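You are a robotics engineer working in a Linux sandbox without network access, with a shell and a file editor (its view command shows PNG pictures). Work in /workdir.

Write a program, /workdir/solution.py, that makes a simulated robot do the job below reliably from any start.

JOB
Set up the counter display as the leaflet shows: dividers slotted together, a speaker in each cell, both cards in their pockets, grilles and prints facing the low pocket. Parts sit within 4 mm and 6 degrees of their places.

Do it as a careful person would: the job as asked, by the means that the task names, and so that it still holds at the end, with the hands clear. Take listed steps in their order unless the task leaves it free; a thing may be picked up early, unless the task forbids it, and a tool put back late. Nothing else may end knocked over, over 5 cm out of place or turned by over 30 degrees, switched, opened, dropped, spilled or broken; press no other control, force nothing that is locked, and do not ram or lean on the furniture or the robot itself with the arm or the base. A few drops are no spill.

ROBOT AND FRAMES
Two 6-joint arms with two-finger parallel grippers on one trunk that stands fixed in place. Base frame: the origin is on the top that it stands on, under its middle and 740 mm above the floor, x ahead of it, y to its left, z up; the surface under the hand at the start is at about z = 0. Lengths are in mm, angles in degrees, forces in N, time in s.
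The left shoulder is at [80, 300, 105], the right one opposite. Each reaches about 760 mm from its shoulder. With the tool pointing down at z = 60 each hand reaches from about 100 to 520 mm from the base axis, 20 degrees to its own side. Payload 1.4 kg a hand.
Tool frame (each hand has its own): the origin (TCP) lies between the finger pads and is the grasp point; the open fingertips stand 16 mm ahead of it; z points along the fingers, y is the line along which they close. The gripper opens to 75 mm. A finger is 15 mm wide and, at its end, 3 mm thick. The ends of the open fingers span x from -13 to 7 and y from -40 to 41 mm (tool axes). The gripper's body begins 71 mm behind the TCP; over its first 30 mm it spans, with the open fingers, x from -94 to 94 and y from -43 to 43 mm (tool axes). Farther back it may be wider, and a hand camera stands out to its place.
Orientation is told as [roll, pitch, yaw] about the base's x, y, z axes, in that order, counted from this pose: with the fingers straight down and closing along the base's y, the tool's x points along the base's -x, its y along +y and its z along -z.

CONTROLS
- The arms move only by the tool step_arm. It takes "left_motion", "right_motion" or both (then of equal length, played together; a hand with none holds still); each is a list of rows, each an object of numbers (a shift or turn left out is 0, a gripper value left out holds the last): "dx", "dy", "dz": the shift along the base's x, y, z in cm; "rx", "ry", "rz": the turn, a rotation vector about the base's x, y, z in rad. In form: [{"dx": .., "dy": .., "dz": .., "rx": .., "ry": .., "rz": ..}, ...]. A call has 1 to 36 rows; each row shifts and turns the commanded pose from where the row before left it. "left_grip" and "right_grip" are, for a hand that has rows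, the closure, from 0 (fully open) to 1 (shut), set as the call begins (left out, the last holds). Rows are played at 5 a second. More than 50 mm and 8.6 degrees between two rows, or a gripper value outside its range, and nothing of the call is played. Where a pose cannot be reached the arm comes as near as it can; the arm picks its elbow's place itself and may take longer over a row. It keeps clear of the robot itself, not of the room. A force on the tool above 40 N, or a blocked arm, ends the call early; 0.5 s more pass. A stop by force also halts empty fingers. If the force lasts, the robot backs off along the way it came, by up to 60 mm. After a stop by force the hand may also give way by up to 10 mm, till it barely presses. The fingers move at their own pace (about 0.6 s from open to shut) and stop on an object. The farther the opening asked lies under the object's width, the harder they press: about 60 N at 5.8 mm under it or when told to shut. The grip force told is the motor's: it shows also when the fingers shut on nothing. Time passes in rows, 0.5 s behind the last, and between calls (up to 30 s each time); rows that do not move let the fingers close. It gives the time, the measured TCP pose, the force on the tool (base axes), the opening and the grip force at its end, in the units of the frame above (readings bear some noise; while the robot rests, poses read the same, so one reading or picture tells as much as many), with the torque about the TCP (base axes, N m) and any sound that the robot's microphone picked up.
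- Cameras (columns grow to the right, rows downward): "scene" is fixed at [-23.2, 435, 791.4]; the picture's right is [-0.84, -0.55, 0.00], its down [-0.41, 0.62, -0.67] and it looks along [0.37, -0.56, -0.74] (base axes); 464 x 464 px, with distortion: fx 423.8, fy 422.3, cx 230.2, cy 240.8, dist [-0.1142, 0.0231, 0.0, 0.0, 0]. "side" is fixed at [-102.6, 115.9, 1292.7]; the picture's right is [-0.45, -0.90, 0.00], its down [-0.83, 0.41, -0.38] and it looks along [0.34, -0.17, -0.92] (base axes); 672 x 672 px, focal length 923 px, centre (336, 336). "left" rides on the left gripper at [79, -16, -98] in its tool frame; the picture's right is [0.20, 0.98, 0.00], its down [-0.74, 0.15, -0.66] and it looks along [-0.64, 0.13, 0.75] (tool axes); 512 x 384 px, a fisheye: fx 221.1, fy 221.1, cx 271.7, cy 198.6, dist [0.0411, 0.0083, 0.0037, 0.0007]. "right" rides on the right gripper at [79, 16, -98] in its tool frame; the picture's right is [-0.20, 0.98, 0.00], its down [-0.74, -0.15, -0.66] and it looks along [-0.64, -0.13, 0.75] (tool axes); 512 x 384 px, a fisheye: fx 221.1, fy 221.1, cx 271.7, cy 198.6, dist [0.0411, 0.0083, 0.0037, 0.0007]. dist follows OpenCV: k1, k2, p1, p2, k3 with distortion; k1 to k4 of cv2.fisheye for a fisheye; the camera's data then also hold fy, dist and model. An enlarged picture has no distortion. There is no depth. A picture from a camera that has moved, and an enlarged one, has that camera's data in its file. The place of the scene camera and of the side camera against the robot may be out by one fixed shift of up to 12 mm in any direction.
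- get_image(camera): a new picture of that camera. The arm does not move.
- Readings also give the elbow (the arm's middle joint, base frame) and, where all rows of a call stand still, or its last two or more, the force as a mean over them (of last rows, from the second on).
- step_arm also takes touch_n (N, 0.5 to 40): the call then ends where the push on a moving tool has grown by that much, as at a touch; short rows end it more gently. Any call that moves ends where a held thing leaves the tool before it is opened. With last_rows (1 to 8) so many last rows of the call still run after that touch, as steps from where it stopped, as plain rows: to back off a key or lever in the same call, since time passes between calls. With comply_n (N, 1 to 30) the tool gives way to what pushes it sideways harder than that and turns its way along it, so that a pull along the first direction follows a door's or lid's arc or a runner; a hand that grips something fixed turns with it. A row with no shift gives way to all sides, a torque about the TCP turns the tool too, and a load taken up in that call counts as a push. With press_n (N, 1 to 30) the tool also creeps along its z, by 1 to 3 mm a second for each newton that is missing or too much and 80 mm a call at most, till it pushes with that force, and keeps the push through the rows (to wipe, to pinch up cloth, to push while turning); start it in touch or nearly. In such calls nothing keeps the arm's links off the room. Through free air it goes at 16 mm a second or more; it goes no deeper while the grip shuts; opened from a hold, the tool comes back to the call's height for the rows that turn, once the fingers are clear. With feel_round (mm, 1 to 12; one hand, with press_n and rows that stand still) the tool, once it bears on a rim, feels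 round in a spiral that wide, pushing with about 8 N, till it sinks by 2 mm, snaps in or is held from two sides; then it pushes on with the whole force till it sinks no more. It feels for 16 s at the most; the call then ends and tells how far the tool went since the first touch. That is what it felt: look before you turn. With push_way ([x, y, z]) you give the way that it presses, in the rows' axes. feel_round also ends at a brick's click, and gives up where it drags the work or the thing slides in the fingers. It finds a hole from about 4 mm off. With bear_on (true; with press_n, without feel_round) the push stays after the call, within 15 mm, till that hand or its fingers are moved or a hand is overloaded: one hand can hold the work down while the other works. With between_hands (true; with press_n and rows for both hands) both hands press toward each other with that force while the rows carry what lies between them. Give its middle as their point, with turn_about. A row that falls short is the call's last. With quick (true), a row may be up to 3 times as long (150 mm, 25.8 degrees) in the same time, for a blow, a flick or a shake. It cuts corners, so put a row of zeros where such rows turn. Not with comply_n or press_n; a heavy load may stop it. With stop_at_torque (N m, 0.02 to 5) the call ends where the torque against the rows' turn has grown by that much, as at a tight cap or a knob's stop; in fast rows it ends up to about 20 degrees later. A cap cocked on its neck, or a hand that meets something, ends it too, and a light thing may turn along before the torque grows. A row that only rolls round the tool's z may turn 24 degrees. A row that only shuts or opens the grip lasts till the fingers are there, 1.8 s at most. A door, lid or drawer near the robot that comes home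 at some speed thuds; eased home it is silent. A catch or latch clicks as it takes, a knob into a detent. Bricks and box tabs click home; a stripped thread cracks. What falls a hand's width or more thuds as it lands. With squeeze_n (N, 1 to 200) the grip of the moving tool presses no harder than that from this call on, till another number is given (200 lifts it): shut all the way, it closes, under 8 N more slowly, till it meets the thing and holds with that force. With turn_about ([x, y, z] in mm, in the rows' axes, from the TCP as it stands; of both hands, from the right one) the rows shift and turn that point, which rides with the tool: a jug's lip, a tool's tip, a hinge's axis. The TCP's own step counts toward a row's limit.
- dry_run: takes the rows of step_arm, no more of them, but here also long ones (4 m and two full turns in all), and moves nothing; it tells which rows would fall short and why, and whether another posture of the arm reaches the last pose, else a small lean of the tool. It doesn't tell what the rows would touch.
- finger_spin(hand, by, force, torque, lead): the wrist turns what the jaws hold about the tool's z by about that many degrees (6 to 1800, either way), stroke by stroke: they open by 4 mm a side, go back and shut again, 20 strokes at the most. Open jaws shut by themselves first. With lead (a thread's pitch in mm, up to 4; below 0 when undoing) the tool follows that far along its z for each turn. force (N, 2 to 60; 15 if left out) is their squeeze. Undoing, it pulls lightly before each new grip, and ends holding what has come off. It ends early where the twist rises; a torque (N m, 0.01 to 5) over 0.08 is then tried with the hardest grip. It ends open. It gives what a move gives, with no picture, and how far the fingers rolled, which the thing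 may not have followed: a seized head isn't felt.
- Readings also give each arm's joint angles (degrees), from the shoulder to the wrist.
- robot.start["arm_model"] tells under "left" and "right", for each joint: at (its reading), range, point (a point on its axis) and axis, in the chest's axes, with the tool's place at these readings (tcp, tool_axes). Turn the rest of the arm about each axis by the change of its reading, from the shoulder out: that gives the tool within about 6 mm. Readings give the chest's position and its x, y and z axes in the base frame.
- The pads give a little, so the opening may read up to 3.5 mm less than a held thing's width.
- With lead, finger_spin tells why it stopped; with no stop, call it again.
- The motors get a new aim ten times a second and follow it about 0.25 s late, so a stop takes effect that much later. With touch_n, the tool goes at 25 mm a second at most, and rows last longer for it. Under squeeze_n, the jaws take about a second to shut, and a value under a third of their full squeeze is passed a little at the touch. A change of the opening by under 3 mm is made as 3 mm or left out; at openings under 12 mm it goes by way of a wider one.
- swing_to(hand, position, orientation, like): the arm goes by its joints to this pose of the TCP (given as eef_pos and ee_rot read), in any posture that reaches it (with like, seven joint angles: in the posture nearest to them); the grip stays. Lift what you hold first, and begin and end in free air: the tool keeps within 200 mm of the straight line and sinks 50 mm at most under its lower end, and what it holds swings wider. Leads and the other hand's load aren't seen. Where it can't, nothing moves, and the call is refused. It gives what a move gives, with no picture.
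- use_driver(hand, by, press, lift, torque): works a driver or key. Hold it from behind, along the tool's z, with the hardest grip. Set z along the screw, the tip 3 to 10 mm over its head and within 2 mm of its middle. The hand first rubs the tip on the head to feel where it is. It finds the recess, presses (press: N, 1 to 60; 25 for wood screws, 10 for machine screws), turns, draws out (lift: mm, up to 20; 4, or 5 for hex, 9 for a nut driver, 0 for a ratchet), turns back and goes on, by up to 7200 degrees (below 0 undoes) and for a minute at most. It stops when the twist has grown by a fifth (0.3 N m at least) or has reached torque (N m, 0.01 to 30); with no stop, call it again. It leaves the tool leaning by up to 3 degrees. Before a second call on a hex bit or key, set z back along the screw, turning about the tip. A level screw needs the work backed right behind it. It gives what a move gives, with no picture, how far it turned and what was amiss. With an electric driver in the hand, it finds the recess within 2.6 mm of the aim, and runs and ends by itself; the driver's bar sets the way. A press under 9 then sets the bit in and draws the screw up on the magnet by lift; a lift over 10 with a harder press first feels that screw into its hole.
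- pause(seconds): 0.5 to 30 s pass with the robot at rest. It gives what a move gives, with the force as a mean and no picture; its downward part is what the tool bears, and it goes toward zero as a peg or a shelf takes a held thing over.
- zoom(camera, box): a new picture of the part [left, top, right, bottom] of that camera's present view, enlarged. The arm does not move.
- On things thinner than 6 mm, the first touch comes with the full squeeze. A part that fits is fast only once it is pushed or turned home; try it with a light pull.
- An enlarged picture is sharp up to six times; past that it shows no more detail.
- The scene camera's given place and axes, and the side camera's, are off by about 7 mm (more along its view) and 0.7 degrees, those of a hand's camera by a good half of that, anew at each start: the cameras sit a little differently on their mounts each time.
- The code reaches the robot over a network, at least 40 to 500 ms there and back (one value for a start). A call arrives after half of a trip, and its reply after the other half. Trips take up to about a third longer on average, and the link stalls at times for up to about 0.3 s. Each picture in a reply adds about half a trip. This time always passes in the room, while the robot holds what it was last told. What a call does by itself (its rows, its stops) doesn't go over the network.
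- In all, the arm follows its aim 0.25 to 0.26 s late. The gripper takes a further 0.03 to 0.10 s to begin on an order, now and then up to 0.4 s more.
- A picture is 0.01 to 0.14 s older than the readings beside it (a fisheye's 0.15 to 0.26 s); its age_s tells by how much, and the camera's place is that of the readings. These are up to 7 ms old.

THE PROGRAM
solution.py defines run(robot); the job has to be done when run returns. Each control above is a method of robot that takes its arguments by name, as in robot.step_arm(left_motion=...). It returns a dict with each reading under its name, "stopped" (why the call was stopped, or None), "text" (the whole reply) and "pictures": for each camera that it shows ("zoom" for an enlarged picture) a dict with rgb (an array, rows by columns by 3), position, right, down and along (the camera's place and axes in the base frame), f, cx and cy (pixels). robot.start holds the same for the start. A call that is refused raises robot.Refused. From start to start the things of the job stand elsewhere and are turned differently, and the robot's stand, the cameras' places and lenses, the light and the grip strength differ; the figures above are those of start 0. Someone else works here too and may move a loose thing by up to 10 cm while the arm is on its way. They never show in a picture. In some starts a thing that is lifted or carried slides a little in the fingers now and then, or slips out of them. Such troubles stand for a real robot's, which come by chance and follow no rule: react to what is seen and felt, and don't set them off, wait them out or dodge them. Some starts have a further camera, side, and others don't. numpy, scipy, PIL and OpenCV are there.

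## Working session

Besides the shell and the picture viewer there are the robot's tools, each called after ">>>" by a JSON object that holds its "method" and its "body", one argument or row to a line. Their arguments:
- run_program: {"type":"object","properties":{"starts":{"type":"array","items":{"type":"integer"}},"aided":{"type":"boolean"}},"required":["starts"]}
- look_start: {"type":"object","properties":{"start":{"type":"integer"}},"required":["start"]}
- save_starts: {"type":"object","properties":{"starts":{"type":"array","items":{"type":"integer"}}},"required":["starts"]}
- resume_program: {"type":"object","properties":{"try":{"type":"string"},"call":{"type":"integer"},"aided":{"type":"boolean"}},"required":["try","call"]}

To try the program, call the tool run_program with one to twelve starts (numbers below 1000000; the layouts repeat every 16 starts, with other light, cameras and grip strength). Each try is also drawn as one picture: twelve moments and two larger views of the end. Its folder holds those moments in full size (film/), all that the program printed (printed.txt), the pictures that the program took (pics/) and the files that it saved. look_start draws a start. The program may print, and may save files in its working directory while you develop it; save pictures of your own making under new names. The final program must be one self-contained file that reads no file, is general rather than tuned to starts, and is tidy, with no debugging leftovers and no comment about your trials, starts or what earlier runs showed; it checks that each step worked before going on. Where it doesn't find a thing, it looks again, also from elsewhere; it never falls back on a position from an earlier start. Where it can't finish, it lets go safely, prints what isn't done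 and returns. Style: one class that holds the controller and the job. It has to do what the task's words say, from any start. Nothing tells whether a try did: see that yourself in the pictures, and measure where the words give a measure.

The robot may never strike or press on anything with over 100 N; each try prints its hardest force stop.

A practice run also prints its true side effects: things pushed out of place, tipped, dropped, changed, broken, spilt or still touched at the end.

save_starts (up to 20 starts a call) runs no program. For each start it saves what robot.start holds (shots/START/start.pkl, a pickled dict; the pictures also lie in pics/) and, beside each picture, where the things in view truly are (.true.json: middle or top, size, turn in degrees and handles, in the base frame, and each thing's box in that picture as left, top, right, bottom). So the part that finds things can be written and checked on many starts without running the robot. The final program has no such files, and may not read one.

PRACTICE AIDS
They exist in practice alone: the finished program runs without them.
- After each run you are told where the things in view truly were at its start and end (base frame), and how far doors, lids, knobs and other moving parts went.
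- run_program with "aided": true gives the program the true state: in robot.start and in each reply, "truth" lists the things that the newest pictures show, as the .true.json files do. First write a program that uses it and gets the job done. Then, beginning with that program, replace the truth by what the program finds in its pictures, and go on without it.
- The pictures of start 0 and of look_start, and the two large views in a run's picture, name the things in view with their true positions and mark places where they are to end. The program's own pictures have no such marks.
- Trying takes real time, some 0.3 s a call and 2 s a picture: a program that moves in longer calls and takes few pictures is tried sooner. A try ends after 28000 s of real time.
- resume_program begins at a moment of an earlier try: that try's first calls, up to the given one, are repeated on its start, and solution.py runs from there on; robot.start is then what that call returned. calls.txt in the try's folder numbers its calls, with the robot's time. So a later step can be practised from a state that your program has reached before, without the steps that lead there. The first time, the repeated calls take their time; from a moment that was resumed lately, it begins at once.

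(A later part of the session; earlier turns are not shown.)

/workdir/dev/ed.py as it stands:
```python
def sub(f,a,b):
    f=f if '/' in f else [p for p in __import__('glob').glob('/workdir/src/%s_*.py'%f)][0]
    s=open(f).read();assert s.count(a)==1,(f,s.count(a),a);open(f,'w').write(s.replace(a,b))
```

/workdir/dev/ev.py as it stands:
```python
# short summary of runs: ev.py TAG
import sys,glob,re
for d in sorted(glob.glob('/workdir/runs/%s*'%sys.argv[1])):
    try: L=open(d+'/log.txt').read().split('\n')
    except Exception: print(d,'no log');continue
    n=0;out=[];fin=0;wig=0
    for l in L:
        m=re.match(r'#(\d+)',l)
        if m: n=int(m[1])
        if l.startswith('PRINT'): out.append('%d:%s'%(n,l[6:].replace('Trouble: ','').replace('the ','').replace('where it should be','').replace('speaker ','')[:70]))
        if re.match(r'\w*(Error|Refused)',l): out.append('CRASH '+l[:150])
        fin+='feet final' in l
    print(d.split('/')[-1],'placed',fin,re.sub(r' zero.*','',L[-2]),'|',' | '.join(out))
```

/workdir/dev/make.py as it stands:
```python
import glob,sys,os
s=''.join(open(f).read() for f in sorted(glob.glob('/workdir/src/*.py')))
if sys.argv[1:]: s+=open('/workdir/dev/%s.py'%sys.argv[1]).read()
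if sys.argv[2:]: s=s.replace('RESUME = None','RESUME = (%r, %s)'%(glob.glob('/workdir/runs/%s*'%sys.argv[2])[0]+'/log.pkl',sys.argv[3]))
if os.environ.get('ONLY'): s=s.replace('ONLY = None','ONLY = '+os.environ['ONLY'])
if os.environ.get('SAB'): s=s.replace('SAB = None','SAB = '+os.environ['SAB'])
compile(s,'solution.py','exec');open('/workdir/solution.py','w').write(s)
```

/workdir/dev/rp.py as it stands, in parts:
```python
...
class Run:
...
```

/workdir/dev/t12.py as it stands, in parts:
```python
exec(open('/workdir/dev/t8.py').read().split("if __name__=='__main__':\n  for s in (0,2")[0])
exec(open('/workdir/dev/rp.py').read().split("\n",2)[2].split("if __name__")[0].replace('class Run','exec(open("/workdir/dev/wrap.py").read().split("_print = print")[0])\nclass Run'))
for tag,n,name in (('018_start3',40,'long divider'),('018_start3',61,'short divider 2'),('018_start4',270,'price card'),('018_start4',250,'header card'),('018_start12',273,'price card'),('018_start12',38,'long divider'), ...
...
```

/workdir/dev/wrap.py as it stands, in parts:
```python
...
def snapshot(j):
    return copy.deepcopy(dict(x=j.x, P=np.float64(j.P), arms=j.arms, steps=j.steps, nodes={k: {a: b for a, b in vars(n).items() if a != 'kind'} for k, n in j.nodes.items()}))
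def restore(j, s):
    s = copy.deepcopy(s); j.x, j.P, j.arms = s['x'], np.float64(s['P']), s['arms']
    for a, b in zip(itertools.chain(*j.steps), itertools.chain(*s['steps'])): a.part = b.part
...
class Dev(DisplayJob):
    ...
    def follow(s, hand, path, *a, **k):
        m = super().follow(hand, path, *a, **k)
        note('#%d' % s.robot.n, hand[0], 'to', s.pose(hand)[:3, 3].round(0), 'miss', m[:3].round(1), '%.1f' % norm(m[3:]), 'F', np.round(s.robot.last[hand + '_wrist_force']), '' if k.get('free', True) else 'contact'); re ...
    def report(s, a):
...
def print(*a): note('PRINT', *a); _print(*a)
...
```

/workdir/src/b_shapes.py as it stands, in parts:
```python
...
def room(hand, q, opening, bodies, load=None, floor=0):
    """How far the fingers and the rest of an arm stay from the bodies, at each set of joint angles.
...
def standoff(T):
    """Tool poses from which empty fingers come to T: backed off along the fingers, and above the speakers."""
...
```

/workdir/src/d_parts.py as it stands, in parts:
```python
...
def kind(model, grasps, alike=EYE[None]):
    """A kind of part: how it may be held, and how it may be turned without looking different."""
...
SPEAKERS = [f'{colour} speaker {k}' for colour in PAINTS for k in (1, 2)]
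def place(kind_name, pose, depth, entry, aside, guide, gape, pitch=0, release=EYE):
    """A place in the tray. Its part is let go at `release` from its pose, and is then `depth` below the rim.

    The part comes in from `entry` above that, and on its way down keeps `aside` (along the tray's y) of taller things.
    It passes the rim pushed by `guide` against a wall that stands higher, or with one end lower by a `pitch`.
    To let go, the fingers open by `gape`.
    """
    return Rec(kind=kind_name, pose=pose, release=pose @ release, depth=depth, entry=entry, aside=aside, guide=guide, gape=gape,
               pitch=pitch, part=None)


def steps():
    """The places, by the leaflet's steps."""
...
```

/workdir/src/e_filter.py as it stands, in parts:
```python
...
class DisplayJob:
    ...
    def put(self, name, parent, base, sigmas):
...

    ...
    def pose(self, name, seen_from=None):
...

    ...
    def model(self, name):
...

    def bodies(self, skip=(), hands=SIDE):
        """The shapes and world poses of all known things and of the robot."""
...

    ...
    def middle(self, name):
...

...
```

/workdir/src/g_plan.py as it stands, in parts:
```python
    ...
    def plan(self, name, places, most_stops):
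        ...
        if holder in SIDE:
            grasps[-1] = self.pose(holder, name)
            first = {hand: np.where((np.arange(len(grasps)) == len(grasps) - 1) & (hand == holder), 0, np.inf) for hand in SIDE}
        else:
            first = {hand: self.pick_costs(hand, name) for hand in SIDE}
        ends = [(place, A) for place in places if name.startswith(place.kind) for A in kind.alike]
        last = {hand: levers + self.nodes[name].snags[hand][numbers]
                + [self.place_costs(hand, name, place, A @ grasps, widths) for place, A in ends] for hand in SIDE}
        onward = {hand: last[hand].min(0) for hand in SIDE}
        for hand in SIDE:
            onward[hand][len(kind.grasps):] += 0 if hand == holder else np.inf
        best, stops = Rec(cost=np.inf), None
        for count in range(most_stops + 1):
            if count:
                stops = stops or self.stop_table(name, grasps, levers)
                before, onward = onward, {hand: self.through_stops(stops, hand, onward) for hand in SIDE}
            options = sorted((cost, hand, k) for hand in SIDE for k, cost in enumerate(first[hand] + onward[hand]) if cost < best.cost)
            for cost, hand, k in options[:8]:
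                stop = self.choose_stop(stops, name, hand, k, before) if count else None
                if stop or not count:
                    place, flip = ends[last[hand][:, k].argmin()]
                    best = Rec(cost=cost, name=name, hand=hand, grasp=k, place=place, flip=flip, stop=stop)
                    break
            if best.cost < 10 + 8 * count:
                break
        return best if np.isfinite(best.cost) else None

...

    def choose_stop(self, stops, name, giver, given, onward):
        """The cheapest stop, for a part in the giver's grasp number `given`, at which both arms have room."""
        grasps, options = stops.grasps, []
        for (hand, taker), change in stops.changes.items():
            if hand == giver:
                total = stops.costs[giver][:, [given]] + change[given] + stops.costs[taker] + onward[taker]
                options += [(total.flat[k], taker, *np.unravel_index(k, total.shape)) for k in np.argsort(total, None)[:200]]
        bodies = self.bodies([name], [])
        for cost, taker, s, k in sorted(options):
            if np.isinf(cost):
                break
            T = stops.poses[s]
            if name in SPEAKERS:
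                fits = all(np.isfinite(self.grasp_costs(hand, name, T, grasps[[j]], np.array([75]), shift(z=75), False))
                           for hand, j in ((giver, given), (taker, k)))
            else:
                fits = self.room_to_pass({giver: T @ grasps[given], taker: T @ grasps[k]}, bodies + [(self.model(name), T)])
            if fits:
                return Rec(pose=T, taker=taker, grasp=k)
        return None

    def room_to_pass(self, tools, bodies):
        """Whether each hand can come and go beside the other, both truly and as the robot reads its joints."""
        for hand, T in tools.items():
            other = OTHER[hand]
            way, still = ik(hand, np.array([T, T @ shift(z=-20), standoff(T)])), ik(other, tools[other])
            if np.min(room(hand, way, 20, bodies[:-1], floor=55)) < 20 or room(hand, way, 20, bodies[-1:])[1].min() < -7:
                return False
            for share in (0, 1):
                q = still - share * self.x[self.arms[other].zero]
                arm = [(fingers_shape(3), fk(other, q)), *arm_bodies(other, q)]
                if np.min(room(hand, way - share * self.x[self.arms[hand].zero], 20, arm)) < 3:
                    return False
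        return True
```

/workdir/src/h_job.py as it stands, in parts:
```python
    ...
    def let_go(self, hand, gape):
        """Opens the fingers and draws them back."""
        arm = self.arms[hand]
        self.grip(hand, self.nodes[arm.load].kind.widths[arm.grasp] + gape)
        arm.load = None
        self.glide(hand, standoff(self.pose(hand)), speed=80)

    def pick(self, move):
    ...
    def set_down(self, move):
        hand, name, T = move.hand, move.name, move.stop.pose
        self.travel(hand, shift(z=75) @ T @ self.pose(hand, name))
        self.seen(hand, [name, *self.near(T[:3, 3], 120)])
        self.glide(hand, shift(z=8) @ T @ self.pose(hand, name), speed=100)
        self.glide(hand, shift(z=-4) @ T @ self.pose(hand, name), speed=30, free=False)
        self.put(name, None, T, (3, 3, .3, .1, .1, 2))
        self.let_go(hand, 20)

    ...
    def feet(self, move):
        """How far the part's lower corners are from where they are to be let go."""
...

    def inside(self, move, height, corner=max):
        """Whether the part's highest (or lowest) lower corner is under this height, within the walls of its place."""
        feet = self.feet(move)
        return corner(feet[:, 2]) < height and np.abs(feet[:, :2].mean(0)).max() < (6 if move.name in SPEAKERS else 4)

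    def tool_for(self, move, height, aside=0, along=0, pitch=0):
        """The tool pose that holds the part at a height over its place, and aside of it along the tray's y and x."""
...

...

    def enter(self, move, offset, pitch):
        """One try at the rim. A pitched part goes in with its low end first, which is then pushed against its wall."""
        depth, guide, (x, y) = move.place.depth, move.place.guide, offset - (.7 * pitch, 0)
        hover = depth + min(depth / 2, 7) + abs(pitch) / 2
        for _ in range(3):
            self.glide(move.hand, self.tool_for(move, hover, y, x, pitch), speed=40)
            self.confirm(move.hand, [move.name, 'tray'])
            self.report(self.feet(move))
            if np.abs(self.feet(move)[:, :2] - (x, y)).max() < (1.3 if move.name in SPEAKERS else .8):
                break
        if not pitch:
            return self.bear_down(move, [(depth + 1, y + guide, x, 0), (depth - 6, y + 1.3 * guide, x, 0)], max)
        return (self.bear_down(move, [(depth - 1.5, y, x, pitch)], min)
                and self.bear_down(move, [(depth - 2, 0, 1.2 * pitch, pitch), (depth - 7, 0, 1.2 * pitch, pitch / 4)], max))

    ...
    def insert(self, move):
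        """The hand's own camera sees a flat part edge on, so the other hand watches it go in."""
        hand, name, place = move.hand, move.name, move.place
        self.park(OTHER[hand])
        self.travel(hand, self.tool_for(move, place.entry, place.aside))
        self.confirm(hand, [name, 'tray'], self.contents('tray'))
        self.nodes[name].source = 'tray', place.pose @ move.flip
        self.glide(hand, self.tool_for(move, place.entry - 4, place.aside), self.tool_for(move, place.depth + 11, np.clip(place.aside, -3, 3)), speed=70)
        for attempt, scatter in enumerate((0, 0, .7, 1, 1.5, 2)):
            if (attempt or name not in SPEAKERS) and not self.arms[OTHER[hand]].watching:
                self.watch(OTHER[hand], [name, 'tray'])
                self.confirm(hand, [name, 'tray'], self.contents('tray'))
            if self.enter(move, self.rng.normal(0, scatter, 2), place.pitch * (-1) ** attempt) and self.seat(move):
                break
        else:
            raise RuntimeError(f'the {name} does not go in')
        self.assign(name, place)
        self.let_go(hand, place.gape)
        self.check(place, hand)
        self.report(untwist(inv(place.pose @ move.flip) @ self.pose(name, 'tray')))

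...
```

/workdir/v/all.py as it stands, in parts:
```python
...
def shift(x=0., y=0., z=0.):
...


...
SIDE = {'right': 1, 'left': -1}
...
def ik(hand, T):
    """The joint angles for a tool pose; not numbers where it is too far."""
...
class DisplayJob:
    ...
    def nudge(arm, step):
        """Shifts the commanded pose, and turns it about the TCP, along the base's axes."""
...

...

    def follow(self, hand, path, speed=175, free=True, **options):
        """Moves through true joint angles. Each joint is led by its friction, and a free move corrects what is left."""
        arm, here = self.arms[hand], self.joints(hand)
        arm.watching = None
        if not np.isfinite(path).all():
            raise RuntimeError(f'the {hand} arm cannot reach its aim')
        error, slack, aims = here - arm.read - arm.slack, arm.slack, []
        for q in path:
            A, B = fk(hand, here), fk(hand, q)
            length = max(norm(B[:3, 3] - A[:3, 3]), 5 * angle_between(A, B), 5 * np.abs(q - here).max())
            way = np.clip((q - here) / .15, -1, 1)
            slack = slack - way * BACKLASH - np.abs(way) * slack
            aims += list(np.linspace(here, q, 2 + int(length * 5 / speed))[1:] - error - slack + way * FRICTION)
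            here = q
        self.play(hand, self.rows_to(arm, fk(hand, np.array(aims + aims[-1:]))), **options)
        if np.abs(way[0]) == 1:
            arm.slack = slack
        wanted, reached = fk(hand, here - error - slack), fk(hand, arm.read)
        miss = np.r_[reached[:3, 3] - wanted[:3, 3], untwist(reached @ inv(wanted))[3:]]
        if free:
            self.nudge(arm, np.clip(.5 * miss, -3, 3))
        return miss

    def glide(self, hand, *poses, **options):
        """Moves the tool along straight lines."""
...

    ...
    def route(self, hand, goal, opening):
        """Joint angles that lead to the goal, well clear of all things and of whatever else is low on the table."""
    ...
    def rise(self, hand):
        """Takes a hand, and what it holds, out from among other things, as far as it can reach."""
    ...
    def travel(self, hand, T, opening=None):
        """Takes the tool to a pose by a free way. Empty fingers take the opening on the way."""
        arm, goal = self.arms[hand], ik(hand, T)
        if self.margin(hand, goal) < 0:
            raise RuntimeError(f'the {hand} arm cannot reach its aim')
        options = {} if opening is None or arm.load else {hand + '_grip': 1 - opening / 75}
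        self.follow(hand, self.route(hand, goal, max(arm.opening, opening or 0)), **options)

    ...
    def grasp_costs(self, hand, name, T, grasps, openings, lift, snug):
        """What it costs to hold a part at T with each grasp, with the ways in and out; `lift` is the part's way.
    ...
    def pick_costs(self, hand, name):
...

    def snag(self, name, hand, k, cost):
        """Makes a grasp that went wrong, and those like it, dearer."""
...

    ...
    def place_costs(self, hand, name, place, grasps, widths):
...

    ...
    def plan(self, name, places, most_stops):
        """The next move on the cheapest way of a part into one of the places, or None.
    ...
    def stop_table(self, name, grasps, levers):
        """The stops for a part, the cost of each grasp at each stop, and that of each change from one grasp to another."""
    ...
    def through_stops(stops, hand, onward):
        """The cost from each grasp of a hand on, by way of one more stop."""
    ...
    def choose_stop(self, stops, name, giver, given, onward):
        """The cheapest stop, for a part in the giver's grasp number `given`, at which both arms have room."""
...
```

```bash
cd /workdir && python3 - <<'E'
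import sys; sys.path.insert(0,'dev')
from ed import sub
sub('d','''    return Rec(kind=kind_name, pose=pose, release=pose @ release, depth=depth, entry=entry, aside=aside, guide=guide, gape=gape,
               pitch=pitch, part=None)''','''    return Rec(kind=kind_name, pose=pose, release=pose @ release, depth=depth, entry=entry, aside=aside, guide=guide, gape=gape,
               pitch=pitch, hover=depth + min(depth / 2, 7) + pitch / 2, part=None)''')
sub('h','''    def enter(self, move, offset, pitch):
        """One try at the rim. A pitched part goes in with its low end first, which is then pushed against its wall."""
        depth, guide, (x, y) = move.place.depth, move.place.guide, offset - (.7 * pitch, 0)
        hover = depth + min(depth / 2, 7) + abs(pitch) / 2
        for _ in range(3):
            self.glide(''','''    def come_down(self, move):
        """Brings the part just over the rim, keeping aside of what is taller."""
        place = move.place
        self.glide(move.hand, self.tool_for(move, place.entry - 4, place.aside),
                   self.tool_for(move, place.hover, np.clip(place.aside, -3, 3)), speed=70)

    def enter(self, move, offset, pitch):
        """One try at the rim. A pitched part goes in with its low end first, which is then pushed against its wall."""
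        depth, hover, guide, (x, y) = move.place.depth, move.place.hover, move.place.guide, offset - (.7 * pitch, 0)
        for _ in range(3):
            if self.feet(move)[:, 2].mean() > hover + 3:
                self.come_down(move)
            self.glide(''')
sub('h','''        self.glide(hand, self.tool_for(move, place.entry - 4, place.aside), self.tool_for(move, place.depth + 11, np.clip(place.aside, -3, 3)), speed=70)
''','''        self.come_down(move)
''')
sub('h','''            if np.abs(self.feet(move)[:, :2] - (x, y)).max() < (1.3 if move.name in SPEAKERS else .8):
                break''','''            feet = self.feet(move)
            if np.abs(feet[:, :2] - (x, y)).max() < (1.3 if move.name in SPEAKERS else .8) and feet[:, 2].mean() < hover + 3:
                break''')
sub('h','''        arm.load = None
        self.glide(hand, standoff(self.pose(hand)), speed=80)
''','''        arm.load = None
        self.rise(hand)
''')
sub('f','''    def follow(self, hand, path, speed=175, free=True, **options):
        """Moves through true joint angles. Each joint is led by its friction, and a free move corrects what is left."""''',
'''    def follow(self, hand, path, speed=175, trim=3, **options):
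        """Moves through true joint angles, and gives by how much the tool missed.

        Each joint is led by its friction. What is left goes into the next move, up to `trim`; a move that pushes has none.
        """''')
sub('f','''        if free:
            self.nudge(arm, np.clip(.5 * miss, -3, 3))
''','''        self.nudge(arm, np.clip(miss - np.clip(miss / 2, -3, 3), -trim, trim))
''')
sub('f','''self.route(hand, goal, max(arm.opening, opening or 0)), **options)''','''self.route(hand, goal, max(arm.opening, opening or 0)), trim=20, **options)''')
s=open('src/h_job.py').read(); print(s.count('free=False')); open('src/h_job.py','w').write(s.replace('free=False','trim=0'))
sub('/workdir/dev/wrap.py',"'' if k.get('free', True) else 'contact'","'' if k.get('trim', 3) else 'contact'")
E
grep -n "free" src/*.py | grep -v '"""' | head -20
```

```text
5
src/b_shapes.py:38:    free = ~np.any([buried(solids, points + d * facing[i]) for d in (.05, 3, 6)], 0)
src/b_shapes.py:39:    return points[free][:count], facing[i][free][:count]
src/e_filter.py:222:        free = [distance_to(self.model(t), apply(inv(self.pose(t)), middle)) > 15 for t in rivals]
src/e_filter.py:223:        return np.all([*(middle > (0, -560, 5)).T, *(middle < (750, 560, 125)).T, *free], 0)
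src/f_motion.py:113:        raise RuntimeError(f'the {hand} arm finds no free way')
src/g_plan.py:59:        free = np.all([distance_to(model, apply(inv(T), spots)) > self.model(name).hi[0] + 42 for model, T in self.bodies([name], [])], 0)
src/g_plan.py:61:        return (shift(*spots[free, :2].T)[:, None, None] @ turn('z', np.arange(0, 360, 30))[:, None] @ rests).reshape(-1, 4, 4)
```

```bash
cd /workdir && SAB=2 ONLY='[2]' python3 dev/make.py wrap
```

```text
(no output)
```

>>> {"method": "run_program", "body": {
  "starts": [1,4,12,14]
}}

```text
start 1: the program ran to its end; ended at 405 s after 189 calls; force stops 0; side effects: none; picture: runs/029_start1/film.png
truly, at the start (base frame, mm): blue display tray middle [247.0, -152.0, 21.0], turned 168.0 degrees; long divider middle [365.0, -356.0, 21.0], turned -180.0 degrees; short divider middle [436.0, -292.0, 21.0], turned -180.0 degrees; short divider middle [294.0, -292.0, 21.0], turned -180.0 degrees; small red speaker middle [446.0, -208.0, 34.0], turned -95.0 degrees; small red speaker middle [191.0, 97.0, 34.0], turned 48.0 degrees; small yellow speaker middle [452.0, 4.0, 34.0], turned 25.0 degrees; small yellow speaker middle [237.0, -3.0, 34.0], turned -59.0 degrees; small blue speaker middle [329.0, 33.0, 34.0], turned -101.0 degrees; small blue speaker middle [344.0, 171.0, 34.0], turned -167.0 degrees; header card middle [365.0, -388.0, 74.0], turned -180.0 degrees; price card middle [300.0, -324.0, 24.0], turned -180.0 degrees; circuit board middle [375.0, -495.0, 22.0], turned -93.0 degrees; battery pack middle [245.0, -500.0, 8.0], turned -86.0 degrees; white battery clip middle [305.0, -535.0, 7.0], turned -90.0 degrees; leaflet middle [630.0, -130.0, 133.0], turned -90.0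 degrees
truly, at the end (base frame, mm): blue display tray middle [246.0, -155.0, 21.0], turned 168.0 degrees; long divider middle [365.0, -356.0, 21.0], turned -180.0 degrees; short divider middle [436.0, -292.0, 21.0], turned -180.0 degrees; short divider middle [294.0, -292.0, 21.0], turned -180.0 degrees; small red speaker middle [395.0, -245.0, 27.0], turned -91.0 degrees; small red speaker middle [309.0, -198.0, 38.0], turned 168.0 degrees; small yellow speaker middle [239.0, -182.0, 38.0], turned 168.0 degrees; small yellow speaker middle [240.0, -34.0, 27.0], turned -15.0 degrees; small blue speaker middle [169.0, -169.0, 38.0], turned 168.0 degrees; small blue speaker middle [344.0, 171.0, 34.0], turned -167.0 degrees; header card middle [365.0, -388.0, 74.0], turned -180.0 degrees; price card middle [300.0, -324.0, 24.0], turned -180.0 degrees; red wireless module middle [305.0, -468.0, 5.0], turned -90.0 degrees; battery pack middle [245.0, -500.0, 8.0], turned -86.0 degrees; white battery clip middle [305.0, -535.0, 7.0], turned -90.0 degrees; circuit board middle [375.0, -495.0, 22.0], turned -93.0 degrees
Trouble: SABOTAGE.
Trouble: SABOTAGE.
Trouble: the yellow speaker 1 does not sit in its place.
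The display is set up.

start 4: the program ran to its end; ended at 1116 s after 685 calls; force stops 0; side effects: none; picture: runs/029_start4/film.png
truly, at the start (base frame, mm): blue display tray middle [255.0, -149.0, 21.0], turned -155.0 degrees; long divider middle [365.0, -356.0, 21.0], turned -180.0 degrees; short divider middle [436.0, -292.0, 21.0], turned -180.0 degrees; short divider middle [294.0, -292.0, 21.0], turned -180.0 degrees; small red speaker middle [465.0, -217.0, 34.0], turned -99.0 degrees; small red speaker middle [191.0, 90.0, 34.0], turned -76.0 degrees; small yellow speaker middle [456.0, 11.0, 34.0], turned 112.0 degrees; small yellow speaker middle [440.0, 117.0, 34.0], turned -5.0 degrees; small blue speaker middle [431.0, -91.0, 34.0], turned -92.0 degrees; small blue speaker middle [472.0, 211.0, 34.0], turned -145.0 degrees; header card middle [365.0, -388.0, 74.0], turned -180.0 degrees; price card middle [300.0, -324.0, 24.0], turned -180.0 degrees; red wireless module middle [305.0, -468.0, 5.0], turned -90.0 degrees; circuit board middle [375.0, -495.0, 22.0], turned -93.0 degrees; battery pack middle [245.0, -500.0, 8.0], turned -86.0 degrees; white battery clip middle [305.0, -535.0, 7.0], turned -90.0 degrees
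truly, at the end (base frame, mm): blue display tray middle [254.0, -150.0, 21.0], turned -156.0 degrees; long divider middle [365.0, -356.0, 21.0], turned -180.0 degrees; short divider middle [436.0, -292.0, 21.0], turned -180.0 degrees; short divider middle [294.0, -292.0, 21.0], turned -180.0 degrees; small red speaker middle [409.0, -25.0, 27.0], turned -91.0 degrees; small red speaker middle [264.0, 30.0, 33.0], turned -77.0 degrees; small yellow speaker middle [268.0, -177.0, 38.0], turned -155.0 degrees; small yellow speaker middle [440.0, 117.0, 34.0], turned -5.0 degrees; small blue speaker middle [199.0, -206.0, 38.0], turned -156.0 degrees; small blue speaker middle [472.0, 211.0, 34.0], turned -145.0 degrees; header card middle [365.0, -388.0, 74.0], turned -180.0 degrees; price card middle [300.0, -324.0, 24.0], turned -180.0 degrees; red wireless module middle [305.0, -468.0, 5.0], turned -90.0 degrees; battery pack middle [245.0, -500.0, 8.0], turned -86.0 degrees; white battery clip middle [305.0, -535.0, 7.0], turned -90.0 degrees; circuit board middle [375.0, -495.0, 22.0], turned -93.0 degrees
Trouble: SABOTAGE.
Trouble: SABOTAGE.
Not in place: red speaker.

start 12: the program ran to its end; ended at 272 s after 122 calls; force stops 0; side effects: none; picture: runs/029_start12/film.png
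truly, at the start (base frame, mm): blue display tray middle [208.0, -197.0, 21.0], turned -91.0 degrees; long divider middle [265.0, -406.0, 21.0], turned -180.0 degrees; short divider middle [336.0, -342.0, 21.0], turned -180.0 degrees; short divider middle [194.0, -342.0, 21.0], turned -180.0 degrees; small red speaker middle [337.0, -246.0, 34.0], turned -112.0 degrees; small red speaker middle [68.0, -110.0, 34.0], turned -32.0 degrees; small yellow speaker middle [339.0, -38.0, 34.0], turned -80.0 degrees; small yellow speaker middle [172.0, 124.0, 34.0], turned -82.0 degrees; small blue speaker middle [245.0, 23.0, 34.0], turned 156.0 degrees; small blue speaker middle [117.0, -10.0, 34.0], turned -122.0 degrees; header card middle [265.0, -438.0, 74.0], turned -180.0 degrees; price card middle [200.0, -374.0, 24.0], turned -180.0 degrees; leaflet middle [501.0, -100.0, 133.0], turned -93.0 degrees; circuit board middle [275.0, -545.0, 22.0], turned -93.0 degrees; red wireless module middle [205.0, -518.0, 5.0], turned -90.0 degrees; white battery clip middle [205.0, -585.0, 7.0], turned -90.0 degrees
truly, at the end (base frame, mm): blue display tray middle [210.0, -197.0, 21.0], turned -91.0 degrees; long divider middle [265.0, -406.0, 21.0], turned -180.0 degrees; short divider middle [336.0, -342.0, 21.0], turned -180.0 degrees; short divider middle [194.0, -342.0, 21.0], turned -180.0 degrees; small red speaker middle [241.0, -125.0, 38.0], turned -91.0 degrees; small red speaker middle [68.0, -110.0, 34.0], turned -32.0 degrees; small yellow speaker middle [388.0, -49.0, 40.0], turned 178.0 degrees; small yellow speaker middle [238.0, -197.0, 38.0], turned -91.0 degrees; small blue speaker middle [245.0, 23.0, 34.0], turned 156.0 degrees; small blue speaker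 middle [237.0, -268.0, 38.0], turned -90.0 degrees; header card middle [265.0, -438.0, 74.0], turned -180.0 degrees; price card middle [200.0, -374.0, 24.0], turned -180.0 degrees; red wireless module middle [205.0, -518.0, 5.0], turned -90.0 degrees; circuit board middle [275.0, -545.0, 22.0], turned -93.0 degrees; battery pack middle [145.0, -550.0, 8.0], turned -86.0 degrees; white battery clip middle [205.0, -585.0, 7.0], turned -90.0 degrees
Trouble: SABOTAGE.
Trouble: the right hand met something on its way to the red speaker 1.
Trouble: SABOTAGE.
The display is set up.

start 14: the program ran to its end; ended at 243 s after 123 calls; force stops 0; side effects: none; picture: runs/029_start14/film.png
truly, at the start (base frame, mm): blue display tray middle [269.0, -123.0, 21.0], turned -93.0 degrees; long divider middle [365.0, -356.0, 21.0], turned -180.0 degrees; short divider middle [436.0, -292.0, 21.0], turned -180.0 degrees; short divider middle [294.0, -292.0, 21.0], turned -180.0 degrees; small red speaker middle [431.0, -205.0, 34.0], turned -75.0 degrees; small red speaker middle [378.0, 158.0, 34.0], turned 177.0 degrees; small yellow speaker middle [380.0, 44.0, 34.0], turned 172.0 degrees; small yellow speaker middle [133.0, -77.0, 34.0], turned 36.0 degrees; small blue speaker middle [470.0, -98.0, 34.0], turned -159.0 degrees; small blue speaker middle [524.0, 234.0, 34.0], turned -7.0 degrees; header card middle [365.0, -388.0, 74.0], turned -180.0 degrees; price card middle [300.0, -324.0, 24.0], turned -180.0 degrees; circuit board middle [375.0, -495.0, 22.0], turned -93.0 degrees; battery pack middle [245.0, -500.0, 8.0], turned -86.0 degrees; white battery clip middle [305.0, -535.0, 7.0], turned -90.0 degrees; leaflet middle [628.0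, -113.0, 133.0], turned -89.0 degrees
truly, at the end (base frame, mm): blue display tray middle [269.0, -123.0, 21.0], turned -93.0 degrees; long divider middle [365.0, -356.0, 21.0], turned -180.0 degrees; short divider middle [436.0, -292.0, 21.0], turned -180.0 degrees; short divider middle [294.0, -292.0, 21.0], turned -180.0 degrees; small red speaker middle [462.0, -228.0, 34.0], turned -89.0 degrees; small red speaker middle [302.0, -52.0, 38.0], turned -93.0 degrees; small yellow speaker middle [299.0, -125.0, 38.0], turned -92.0 degrees; small yellow speaker middle [111.0, -3.0, 27.0], turned 54.0 degrees; small blue speaker middle [295.0, -196.0, 38.0], turned -93.0 degrees; small blue speaker middle [524.0, 234.0, 34.0], turned -7.0 degrees; header card middle [365.0, -388.0, 74.0], turned -180.0 degrees; price card middle [300.0, -324.0, 24.0], turned -180.0 degrees; red wireless module middle [305.0, -468.0, 5.0], turned -90.0 degrees; battery pack middle [245.0, -500.0, 8.0], turned -86.0 degrees; white battery clip middle [305.0, -535.0, 7.0], turned -90.0 degrees; circuit board middle [375.0, -495.0, 22.0], turned -93.0 degrees
Trouble: SABOTAGE.
Trouble: SABOTAGE.
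The display is set up.
```

```bash
cd /workdir && python3 dev/ev.py 029 && grep -n -A0 -E "^plan|PRINT|RECOVER" runs/029_start4/log.txt | cut -c1-100 | head -70
```

```text
029_start1 placed 3 end: calls 189 clock 405.0 real 362 | 23:SABOTAGE. | 42:SABOTAGE. | 154:yellow 1 does not sit in its place. | 189:The display is set up.
029_start12 placed 3 end: calls 122 clock 271.6 real 254 | 23:SABOTAGE. | 33:right hand met something on its way to red 1. | 43:SABOTAGE. | 122:The display is set up.
029_start14 placed 3 end: calls 123 clock 242.9 real 226 | 23:SABOTAGE. | 43:SABOTAGE. | 123:The display is set up.
029_start4 placed 2 end: calls 685 clock 1115.8 real 1000 | 23:SABOTAGE. | 42:SABOTAGE. | 685:Not in place: red speaker.
15:plan red speaker 1 ('0.5', 'right', 146, 'direct') 0.2s
16:plan red speaker 2 ('0.5', 'right', 67, 'direct') 0.2s
17:plan yellow speaker 1 ('2.5', 'right', 153, 'direct') 0.1s
18:plan yellow speaker 2 None 0.2s
19:plan blue speaker 1 ('1.6', 'right', 146, 'direct') 0.2s
20:plan blue speaker 2 ('2.1', 'left', 228, 'direct') 0.1s
--
31:PRINT Trouble: SABOTAGE.
32:#24 RECOVER
--
44:plan red speaker 1 ('0.5', 'right', 146, 'direct') 0.2s
45:plan red speaker 2 None 0.1s
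46:plan yellow speaker 1 ('3.9', 'right', 153, 'direct') 0.2s
47:plan yellow speaker 2 None 0.2s
48:plan blue speaker 1 ('1.5', 'right', 146, 'direct') 0.2s
49:plan blue speaker 2 ('2.2', 'left', 228, 'direct') 0.2s
--
60:PRINT Trouble: SABOTAGE.
61:#43 RECOVER
--
79:plan red speaker 1 ('27.6', 'right', 242, 'direct') 0.2s
80:plan red speaker 2 None 0.1s
81:plan yellow speaker 1 ('3.1', 'right', 153, 'direct') 0.1s
82:plan yellow speaker 2 None 0.2s
83:plan blue speaker 1 ('1.6', 'right', 146, 'direct') 0.2s
84:plan blue speaker 2 ('2.2', 'left', 228, 'direct') 0.1s
--
95:plan blue speaker 1 ('2.0', 'right', 256, 'direct') 0.1s
--
114:plan red speaker 1 ('14.3', 'right', 242, 'direct') 0.2s
115:plan red speaker 2 None 0.1s
116:plan yellow speaker 1 ('4.1', 'right', 241, 'direct') 0.2s
117:plan yellow speaker 2 None 0.2s
--
127:plan yellow speaker 1 ('3.1', 'right', 256, 'direct') 0.1s
--
146:plan red speaker 1 None 0.3s
147:plan red speaker 2 None 0.1s
148:plan red speaker 1 ('11.8', 'right', 162, 'stop') 1.1s
149:plan red speaker 2 ('12.8', 'right', 95, 'stop') 0.6s
--
159:plan red speaker 1 None 0.1s
160:plan red speaker 1 ('11.8', 'right', 256, 'stop') 0.3s
--
168:plan red speaker 1 None 0.2s
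169:plan red speaker 2 None 0.1s
170:plan red speaker 1 ('11.8', 'right', 162, 'stop') 0.9s
171:plan red speaker 2 ('12.7', 'right', 95, 'stop') 0.6s
--
181:plan red speaker 1 None 0.1s
182:plan red speaker 1 ('11.8', 'right', 256, 'stop') 0.3s
--
190:plan red speaker 1 None 0.2s
191:plan red speaker 2 None 0.1s
192:plan red speaker 1 ('11.8', 'right', 162, 'stop') 0.8s
193:plan red speaker 2 ('12.7', 'right', 95, 'stop') 0.6s
--
203:plan red speaker 1 None 0.1s
204:plan red speaker 1 ('11.8', 'right', 256, 'stop') 0.3s
--
212:plan red speaker 1 None 0.2s
213:plan red speaker 2 None 0.1s
214:plan red speaker 1 ('11.8', 'right', 162, 'stop') 0.8s
215:plan red speaker 2 ('12.7', 'right', 95, 'stop') 0.6s
--
225:plan red speaker 1 None 0.1s
226:plan red speaker 1 ('11.8', 'right', 256, 'stop') 0.3s
--
234:plan red speaker 1 None 0.1s
235:plan red speaker 2 None 0.1s
```

```bash
cd /workdir && cat dev/t18.py; sed -n 146,172p runs/029_start4/log.txt | cut -c1-150
```

```text
# plan for lying speakers at random spots
import sys;A=sys.argv[1:];sys.argv=sys.argv[:1]
exec(open('/workdir/dev/rp.py').read())
R=Run('027_start39');j=R.j;rng=np.random.default_rng(int(A[0]));name='blue speaker 2'
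for k in range(int(A[1])):
    restore(j,R.stages[319]);t=time.time();K=j.nodes[name].kind
    if k: j.put(name,None,shift(rng.uniform(200,480),rng.uniform(40,330))@turn('z',rng.uniform(0,360))@resting(K.model,ON_ANY_SIDE)[rng.integers(1,5)],NUDGED)
    o='%s up %s top %s '%(j.middle(name)[:2].round(),j.pose(name)[2,:3].round(),j.pose(name)[:2,2].round(1));todo=[p for p in j.steps[3] if not p.part]
    for _ in range(7):
        m=j.plan(name,todo,2)
        if not m: o+='FAIL';break
        if j.nodes[name].parent not in SIDE:
            G=K.grasps[m.grasp];j.arms[m.hand].read=ik(m.hand,shift(z=75)@j.pose(name)@G)-j.x[j.arms[m.hand].zero];o+=' %.0f:%s t%d'%(m.cost,m.hand[0],np.degrees(np.arccos(-G[2,2])));j.put(name,m.hand,inv(G),GRIPPED);j.arms[m.hand].grasp=m.grasp
        elif m.stop: j.put(name,None,m.stop.pose,NUDGED);o+=' >%s'%('up' if m.stop.pose[2,2]>.9 else 'lie')
        else: o+=' in';break
    print(o,'%.0fs'%(time.time()-t),flush=True)
plan red speaker 1 None 0.3s
plan red speaker 2 None 0.1s
plan red speaker 1 ('11.8', 'right', 162, 'stop') 1.1s
plan red speaker 2 ('12.8', 'right', 95, 'stop') 0.6s
#97 r to [ 459. -185.  115.] miss [1.1 1.6 1.5] 0.5 F [-6. -2. -2.] 
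#98 look right rac:92.9,93.9/240 red1:95.9,96.9/199 0.2s
#99 r to [ 464. -189.   72.] miss [-0.5  0.2  2.1] 0.1 F [-1.  0.  1.] 
#100 look right red1:96.9,95.9/187 0.1s
#101 r to [ 469. -191.   40.] miss [-0.3 -0.7 -0.2] 0.2 F [-4. -0.  1.] 
#102 r grip 0 -> 65.4 51.8
#103 r to [ 468. -191.  107.] miss [-1.2  0.6 -8. ] 1.1 F [-2. -1. -3.] 
#104 look right red1:82.9,84.9/164 0.1s
#104 STAGE
plan red speaker 1 None 0.1s
plan red speaker 1 ('11.8', 'right', 256, 'stop') 0.3s
#105 r to [409. -19. 116.] miss [-0.3  0.6  0.4] 0.2 F [1. 0. 0.] 
#106 look right tra:100.9/215 red1:84.9,85.9/163 yel2:78.9,80.9/167 0.2s
#107 r to [406. -21.  43.] miss [-2.5 -0.7 -5.4] 0.6 F [ 1.  2. -1.] 
#108 r to [409. -19.  42.] miss [-0.1  1.   5. ] 0.3 F [3. 4. 3.] contact
#109 r grip 86.0 -> 75.0 0.0
#110 r to [398. -21. 115.] miss [1.6 0.7 0.6] 0.2 F [ 0.  2. -2.] 
#110 STAGE
plan red speaker 1 None 0.2s
plan red speaker 2 None 0.1s
plan red speaker 1 ('11.8', 'right', 162, 'stop') 0.9s
plan red speaker 2 ('12.7', 'right', 95, 'stop') 0.6s
#111 r to [398. -20. 121.] miss [1.3 0.  7.3] 1.2 F [-3. -4. -1.] 
```

```bash
cd /workdir && export OMP_NUM_THREADS=1 && cat > dev/t19.py <<'E'
import sys;A=sys.argv[1:];sys.argv=sys.argv[:1]
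exec(open('/workdir/dev/rp.py').read())
R=Run('029_start4');j=R.j;name='red speaker 1'
restore(j,R.stages[110]);K=j.nodes[name].kind
todo=[p for p in j.steps[2] if p.kind=='red speaker']
for p in j.steps[2]: p.part=None
print(j.pose(name).round(2))
for hand in SIDE:
    pc=j.pick_costs(hand,name);pl=j.place_costs(hand,name,todo[0],K.grasps,K.widths)
    print(hand,'pick',[(int(k),round(pc[k],1)) for k in np.flatnonzero(np.isfinite(pc))][:40]);print('place',[(int(k),round(pl[k],1)) for k in np.flatnonzero(pl<10)])
print(j.plan(name,todo,1));m=j.plan(name,todo,2);print(m and (m.cost,m.hand,m.grasp,m.stop))
E
python3 dev/t19.py 2>&1 | sed 's/np.float64//g' | cut -c1-700
```

```text
[[ -0.    0.   -1.  443.5]
 [ -1.   -0.    0.  -20. ]
 [  0.    1.    0.   27. ]
 [  0.    0.    0.    1. ]]
right pick [(160, (2.7)), (162, (0.1)), (204, (2.9)), (206, (0.1)), (246, (3.1)), (248, (0.1))]
place [(65, (0.6)), (67, (0.1)), (69, (0.6)), (71, (2.3)), (107, (1.2)), (109, (0.0)), (111, (0.1)), (113, (0.7)), (235, (7.3)), (237, (7.9))]
left pick [(156, (6.5)), (158, (4.2)), (160, (2.2)), (162, (2.7)), (200, (6.5)), (202, (4.2)), (204, (2.2)), (206, (0.7)), (242, (6.5)), (244, (4.2)), (246, (2.2)), (248, (0.4))]
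place []
None
((11.842516567340184), 'right', 162, namespace(pose=array([[ -0. ,   0. ,  -1. , 443.5],
       [ -1. ,  -0. ,   0. , -20. ],
       [  0. ,   1. ,   0. ,  27. ],
       [  0. ,   0. ,   0. ,   1. ]]), taker='left', grasp=np.int64(156)))
```

```bash
cd /workdir && export OMP_NUM_THREADS=1 && cat >> dev/t19.py <<'E'
print('----')
st=j.stop_table(name,K.grasps,K.costs)
last={h:K.costs+j.place_costs(h,name,todo[0],K.grasps,K.widths) for h in SIDE}
on={h:j.through_stops(st,h,last) for h in SIDE}
for h in SIDE:
    pc=j.pick_costs(h,name)
    for k in np.flatnonzero(np.isfinite(pc)):
        print(h,k,'tilt',np.degrees(np.arccos(-K.grasps[k][2,2])).round(),'xz',K.grasps[k][2,0].round(1),'pick %.1f on %.1f'%(pc[k],on[h][k]), bool(np.isfinite(on[h][k]) and j.choose_stop(st,name,h,k,last)))
h,k='left',156
c=st.costs[h][:,k]
for s in np.argsort(c)[:400]:
    if st.poses[s][2,2]>.9 and np.isfinite(c[s]):
        T=st.poses[s];q=ik(h,T@K.grasps[k]);print(T[:2,3],c[s].round(1),[x.round(1) for x in room(h,q[None],75,j.bodies([name],[]))],j.grasp_costs(h,name,T,K.grasps[[k]],np.array([75]),shift(z=75),False))
E
python3 dev/t19.py 2>&1 | sed 's/np.float64//g' | sed -n '/----/,$p' | cut -c1-200 | head -40
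```

```text
----
right 160 tilt 60.0 xz 0.9 pick 2.7 on 6.5 False
right 162 tilt 75.0 xz 1.0 pick 0.1 on inf False
right 204 tilt 60.0 xz 0.9 pick 2.9 on 6.5 False
right 206 tilt 75.0 xz 1.0 pick 0.1 on inf False
right 246 tilt 60.0 xz 0.9 pick 3.1 on 6.5 False
right 248 tilt 75.0 xz 1.0 pick 0.1 on inf False
left 156 tilt 40.0 xz 0.6 pick 6.5 on 6.0 False
left 158 tilt 50.0 xz 0.8 pick 4.2 on 6.2 False
left 160 tilt 60.0 xz 0.9 pick 2.2 on 6.5 False
left 162 tilt 75.0 xz 1.0 pick 2.7 on inf False
left 200 tilt 40.0 xz 0.6 pick 6.5 on 6.0 False
left 202 tilt 50.0 xz 0.8 pick 4.2 on 6.2 False
left 204 tilt 60.0 xz 0.9 pick 2.2 on 6.5 False
left 206 tilt 75.0 xz 1.0 pick 0.7 on inf False
left 242 tilt 40.0 xz 0.6 pick 6.5 on 6.0 False
left 244 tilt 50.0 xz 0.8 pick 4.2 on 6.2 False
left 246 tilt 60.0 xz 0.9 pick 2.2 on 6.5 False
left 248 tilt 75.0 xz 1.0 pick 0.4 on inf False
[170. -20.] 0.5 [array([-2.2]), array([-35.4])] [inf]
[350. 280.] 0.5 [array([26.]), array([26.6])] [0.47]
[350. 280.] 0.5 [array([26.]), array([26.6])] [0.47]
[230. 160.] 0.5 [array([26.]), array([26.6])] [0.47]
[350. 220.] 0.5 [array([26.]), array([5.9])] [0.85]
[350. 220.] 0.5 [array([26.]), array([26.6])] [0.47]
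[290. 160.] 0.5 [array([26.]), array([26.6])] [0.47]
[290. 160.] 0.5 [array([-9.8]), array([3.2])] [inf]
[290. 220.] 0.5 [array([26.]), array([26.6])] [0.47]
[290. 220.] 0.5 [array([26.]), array([26.6])] [0.47]
[290. 220.] 0.5 [array([26.]), array([26.6])] [0.47]
[290. 220.] 0.5 [array([21.4]), array([8.])] [1.36]
[290. 280.] 0.5 [array([26.]), array([24.5])] [0.47]
[230. 160.] 0.5 [array([16.6]), array([7.5])] [0.47]
[230. 160.] 0.5 [array([21.5]), array([26.6])] [inf]
[290. 280.] 0.5 [array([26.]), array([26.6])] [0.47]
[230. 220.] 0.5 [array([26.]), array([26.6])] [0.47]
[230. 220.] 0.5 [array([13.8]), array([-4.2])] [inf]
[230. 220.] 0.5 [array([8.7]), array([9.4])] [0.72]
[410. -20.] 0.5 [array([-3.4]), array([-1.8])] [inf]
[170. -20.] 0.5 [array([-2.9]), array([-59.])] [inf]
```

```bash
cd /workdir && export OMP_NUM_THREADS=1 && python3 - <<'E'
import sys; sys.path.insert(0,'dev')
from ed import sub
sub('g','''        onward = {hand: last[hand].min(0) for hand in SIDE}
        for hand in SIDE:
            onward[hand][len(kind.grasps):] += 0 if hand == holder else np.inf
        best, stops = Rec(cost=np.inf), None
        for count in range(most_stops + 1):
            if count:
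                stops = stops or self.stop_table(name, grasps, levers)
                before, onward = onward, {hand: self.through_stops(stops, hand, onward) for hand in SIDE}
            options = sorted((cost, hand, k) for hand in SIDE for k, cost in enumerate(first[hand] + onward[hand]) if cost < best.cost)
            for cost, hand, k in options[:8]:
                stop = self.choose_stop(stops, name, hand, k, before) if count else None
''','''        onwards, best, stops = [{hand: last[hand].min(0) for hand in SIDE}], Rec(cost=np.inf), None
        for count in range(most_stops + 1):
            if count:
                stops = stops or self.stop_table(name, grasps, levers)
                onwards.append({hand: self.through_stops(stops, hand, onwards[-1]) for hand in SIDE})
            options = sorted((cost, hand, k) for hand in SIDE for k, cost in enumerate(first[hand] + onwards[-1][hand]) if cost < best.cost)
            for cost, hand, k in options[:8]:
                stop = self.choose_stop(stops, name, hand, k, onwards[:-1]) if count else None
''')
s=open('src/g_plan.py').read()
a=s.index('    def choose_stop('); b=s.index('    def room_to_pass(')
s=s[:a]+'''    def choose_stop(self, stops, name, giver, given, onwards):
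        """The cheapest stop, for a part in the giver's grasp number `given`, at which both arms have room.

        `onwards` holds the costs from each grasp on: with no further stop, with one, and so on.
        """
        grasps, onward, options = stops.grasps, onwards[-1], []
        for (hand, taker), change in stops.changes.items():
            if hand == giver:
                total = stops.costs[giver][:, [given]] + change[given] + stops.costs[taker] + onward[taker]
                options += [(total[s, k], taker, s, k) for s, row in enumerate(np.argsort(total)[:, :5]) for k in row if total[s, k] < np.inf]
        bodies = self.bodies([name], [])
        for _, taker, s, k in sorted(options)[:600]:
            T = stops.poses[s]
            if np.isinf(onward[taker][k]):
                continue
            if name in SPEAKERS:
                fits = all(self.grasp_costs(hand, name, T, grasps[[j]], np.array([75]), shift(z=75), False) < 12
                           for hand, j in ((giver, given), (taker, k)))
            else:
                fits = self.room_to_pass({giver: T @ grasps[given], taker: T @ grasps[k]}, bodies + [(self.model(name), T)])
            if fits and (len(onwards) == 1 or self.choose_stop(stops, name, taker, k, onwards[:-1])):
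                return Rec(pose=T, taker=taker, grasp=k)
            if fits:
                onward[taker][k] = np.inf
        return None

'''+s[b:]
open('src/g_plan.py','w').write(s)
E
sed -i 's/k,last))/k,[last]))/' dev/t19.py; time python3 dev/t19.py 2>&1 | sed 's/np.float64//g' | sed -n '9,36p' | cut -c1-200
```

```text
None
((11.842516567340184), 'right', 162, namespace(pose=array([[  0.87,   0.  ,  -0.5 , 186.75],
       [ -0.5 ,   0.  ,  -0.87,   9.01],
       [  0.  ,   1.  ,   0.  ,  27.  ],
       [  0.  ,   0.  ,   0.  ,   1.  ]]), taker='right', grasp=np.int64(200)))
----
right 160 tilt 60.0 xz 0.9 pick 2.7 on 6.5 False
right 162 tilt 75.0 xz 1.0 pick 0.1 on inf False
right 204 tilt 60.0 xz 0.9 pick 2.9 on 6.5 False
right 206 tilt 75.0 xz 1.0 pick 0.1 on inf False
right 246 tilt 60.0 xz 0.9 pick 3.1 on 6.5 False
right 248 tilt 75.0 xz 1.0 pick 0.1 on inf False
left 156 tilt 40.0 xz 0.6 pick 6.5 on 6.0 False
left 158 tilt 50.0 xz 0.8 pick 4.2 on 6.2 False
left 160 tilt 60.0 xz 0.9 pick 2.2 on 6.5 False
left 162 tilt 75.0 xz 1.0 pick 2.7 on inf False
left 200 tilt 40.0 xz 0.6 pick 6.5 on 6.0 False
left 202 tilt 50.0 xz 0.8 pick 4.2 on 6.2 False
left 204 tilt 60.0 xz 0.9 pick 2.2 on 6.5 False
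left 206 tilt 75.0 xz 1.0 pick 0.7 on inf False
left 242 tilt 40.0 xz 0.6 pick 6.5 on 6.0 False
left 244 tilt 50.0 xz 0.8 pick 4.2 on 6.2 False
left 246 tilt 60.0 xz 0.9 pick 2.2 on 6.5 False
left 248 tilt 75.0 xz 1.0 pick 0.4 on inf False
[170. -20.] 0.5 [array([-2.2]), array([-35.4])] [inf]
[350. 280.] 0.5 [array([26.]), array([26.6])] [0.47]
[350. 280.] 0.5 [array([26.]), array([26.6])] [0.47]
[230. 160.] 0.5 [array([26.]), array([26.6])] [0.47]
real	0m3.840s
user	0m3.678s
sys	0m0.099s
```

```bash
cd /workdir && export OMP_NUM_THREADS=1 && cat >> dev/t19.py <<'E'
print('====')
total=st.costs['left'][:,[156]]+st.changes['left','right'][156]+st.costs['right']+last['right']
print(np.isfinite(total).sum(),np.isfinite(total).any(1).sum())
for s,k in zip(*np.nonzero(np.isfinite(total))):
    T=st.poses[s];print(T[:2,3],T[2,2].round(),k,total[s,k].round(1),[j.grasp_costs(hh,name,T,K.grasps[[kk]],np.array([75]),shift(z=75),False).round(1) for hh,kk in(('left',156),('right',k))])
print([(n,j.middle(n).round()) for n in j.things if n in SPEAKERS or n=='tray'])
print(np.unique(st.poses[:,:2,3].round(-1),axis=0).shape, np.unique(st.poses[::60,:2,3],axis=0))
E
python3 dev/t19.py 2>&1 | sed 's/np.float64//g' | sed -n '/====/,$p' | cut -c1-400 | awk 'NR<14||NR%6==0' | head -50
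```

```text
====
24 3
[170. -20.] 1.0 232 21.7 [array([inf]), array([0.6])]
[170. -20.] 1.0 234 23.2 [array([inf]), array([0.])]
[170. -20.] 1.0 235 13.8 [array([inf]), array([0.])]
[170. -20.] 1.0 237 14.5 [array([inf]), array([inf])]
[170. -20.] 1.0 65 6.4 [array([inf]), array([0.])]
[170. -20.] 1.0 67 6.0 [array([inf]), array([0.])]
[170. -20.] 1.0 69 6.5 [array([inf]), array([0.1])]
[170. -20.] 1.0 71 8.4 [array([inf]), array([1.5])]
[170. -20.] 1.0 107 7.3 [array([inf]), array([0.])]
[170. -20.] 1.0 109 6.2 [array([inf]), array([0.])]
[170. -20.] 1.0 111 6.4 [array([inf]), array([0.1])]
[170. -20.] 1.0 67 6.2 [array([inf]), array([0.])]
[170. -20.] 1.0 113 7.4 [array([inf]), array([1.1])]
 [230. 220.]
 [350. 280.]
```

```bash
cd /workdir && export OMP_NUM_THREADS=1 && python3 - <<'E'
import sys; sys.path.insert(0,'dev')
from ed import sub
sub('g','for x in range(170, 420, 60) for y in range(-200, 340, 60)]','for x in range(170, 420, 40) for y in range(-200, 340, 45)]')
sub('h','(self.plan(name, places, 2) for name in names)','(self.plan(name, places, 3) for name in names)')
sub('h','''        self.put(name, None, T, (3, 3, .3, .1, .1, 2))
''','''        self.put(name, None, T, (3, 3, .3, .1, .1, 2))
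        self.snag(name, hand, self.arms[hand].grasp, .3)
''')
sub('h','''            self.snag(move.name, move.hand, *((arm.grasp, 4) if arm.load else (min(move.grasp, len(self.nodes[move.name].kind.grasps) - 1), .4)))
''','''            self.snag(move.name, move.hand, grasp, 4 if arm.load else .4)
''')
sub('h','''        arm = self.arms[move.hand]
        try:''','''        arm = self.arms[move.hand]
        grasp = arm.grasp if arm.load else move.grasp
        try:''')
E
sed -i 's/j.plan(name,todo,2)/j.plan(name,todo,3)/' dev/t18.py; (python3 dev/t18.py 1 9 & python3 dev/t18.py 2 9; wait) 2>&1 | cut -c1-200
```

```text
[349. 388.] up [-0. -1.  0.] top [1.  0.3]  8:l t90 >lie 6:r t40 in 2s
[349. 388.] up [-0. -1.  0.] top [1.  0.3]  8:l t90 >lie 6:r t40 in 2s
[343. 316.] up [1. 0. 0.] top [-0.6 -0.8]  7:l t50 >up 1:r t10 in 2s
[273. 127.] up [ 0. -1.  0.] top [0.9 0.4]  8:l t90 >lie 6:r t40 in 2s
[368. 251.] up [0. 1. 0.] top [ 0.9 -0.4]  12:l t90 >lie 7:l t50 in 2s
[215. 120.] up [ 0. -1.  0.] top [ 0.8 -0.5]  9:r t50 in 0s
[287. 163.] up [1. 0. 0.] top [-0.5  0.9]  9:l t59 >up 1:r t10 in 3s
[315. 199.] up [1. 0. 0.] top [-1.  -0.2]  9:l t59 >up 1:r t10 in 3s
[351. 136.] up [1. 0. 0.] top [-0.2  1. ]  7:l t40 >up 1:r t10 in 2s
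[242. 165.] up [-1.  0.  0.] top [-0.5 -0.9]  12:l t90 >lie 7:l t50 >up 1:r t10 in 8s
[285. 172.] up [ 0. -1.  0.] top [-0.7  0.7]  8:l t90 >lie 6:r t40 in 3s
[257. 116.] up [ 0. -1.  0.] top [1. 0.]  8:l t90 >lie 6:r t40 in 2s
[318. 224.] up [1. 0. 0.] top [-1.   0.2]  9:l t59 >up 1:r t10 in 3s
[279. 181.] up [-1.  0.  0.] top [ 1.  -0.1]  12:l t90 >lie 7:l t50 >up 1:r t10 in 6s
[403. 197.] up [1. 0. 0.] top [ 0.2 -1. ]  13:r t40 >up 1:r t10 in 2s
[310.  94.] up [-1.  0.  0.] top [-0.6  0.8]  12:l t90 >lie 7:l t50 >up 1:r t10 in 11s
[343. 298.] up [1. 0. 0.] top [-0.2  1. ]  7:l t50 >up 1:r t10 in 2s
[459. 177.] up [ 0. -1.  0.] top [ 0.9 -0.3]  10:l t119 >lie 6:r t40 in 2s
```

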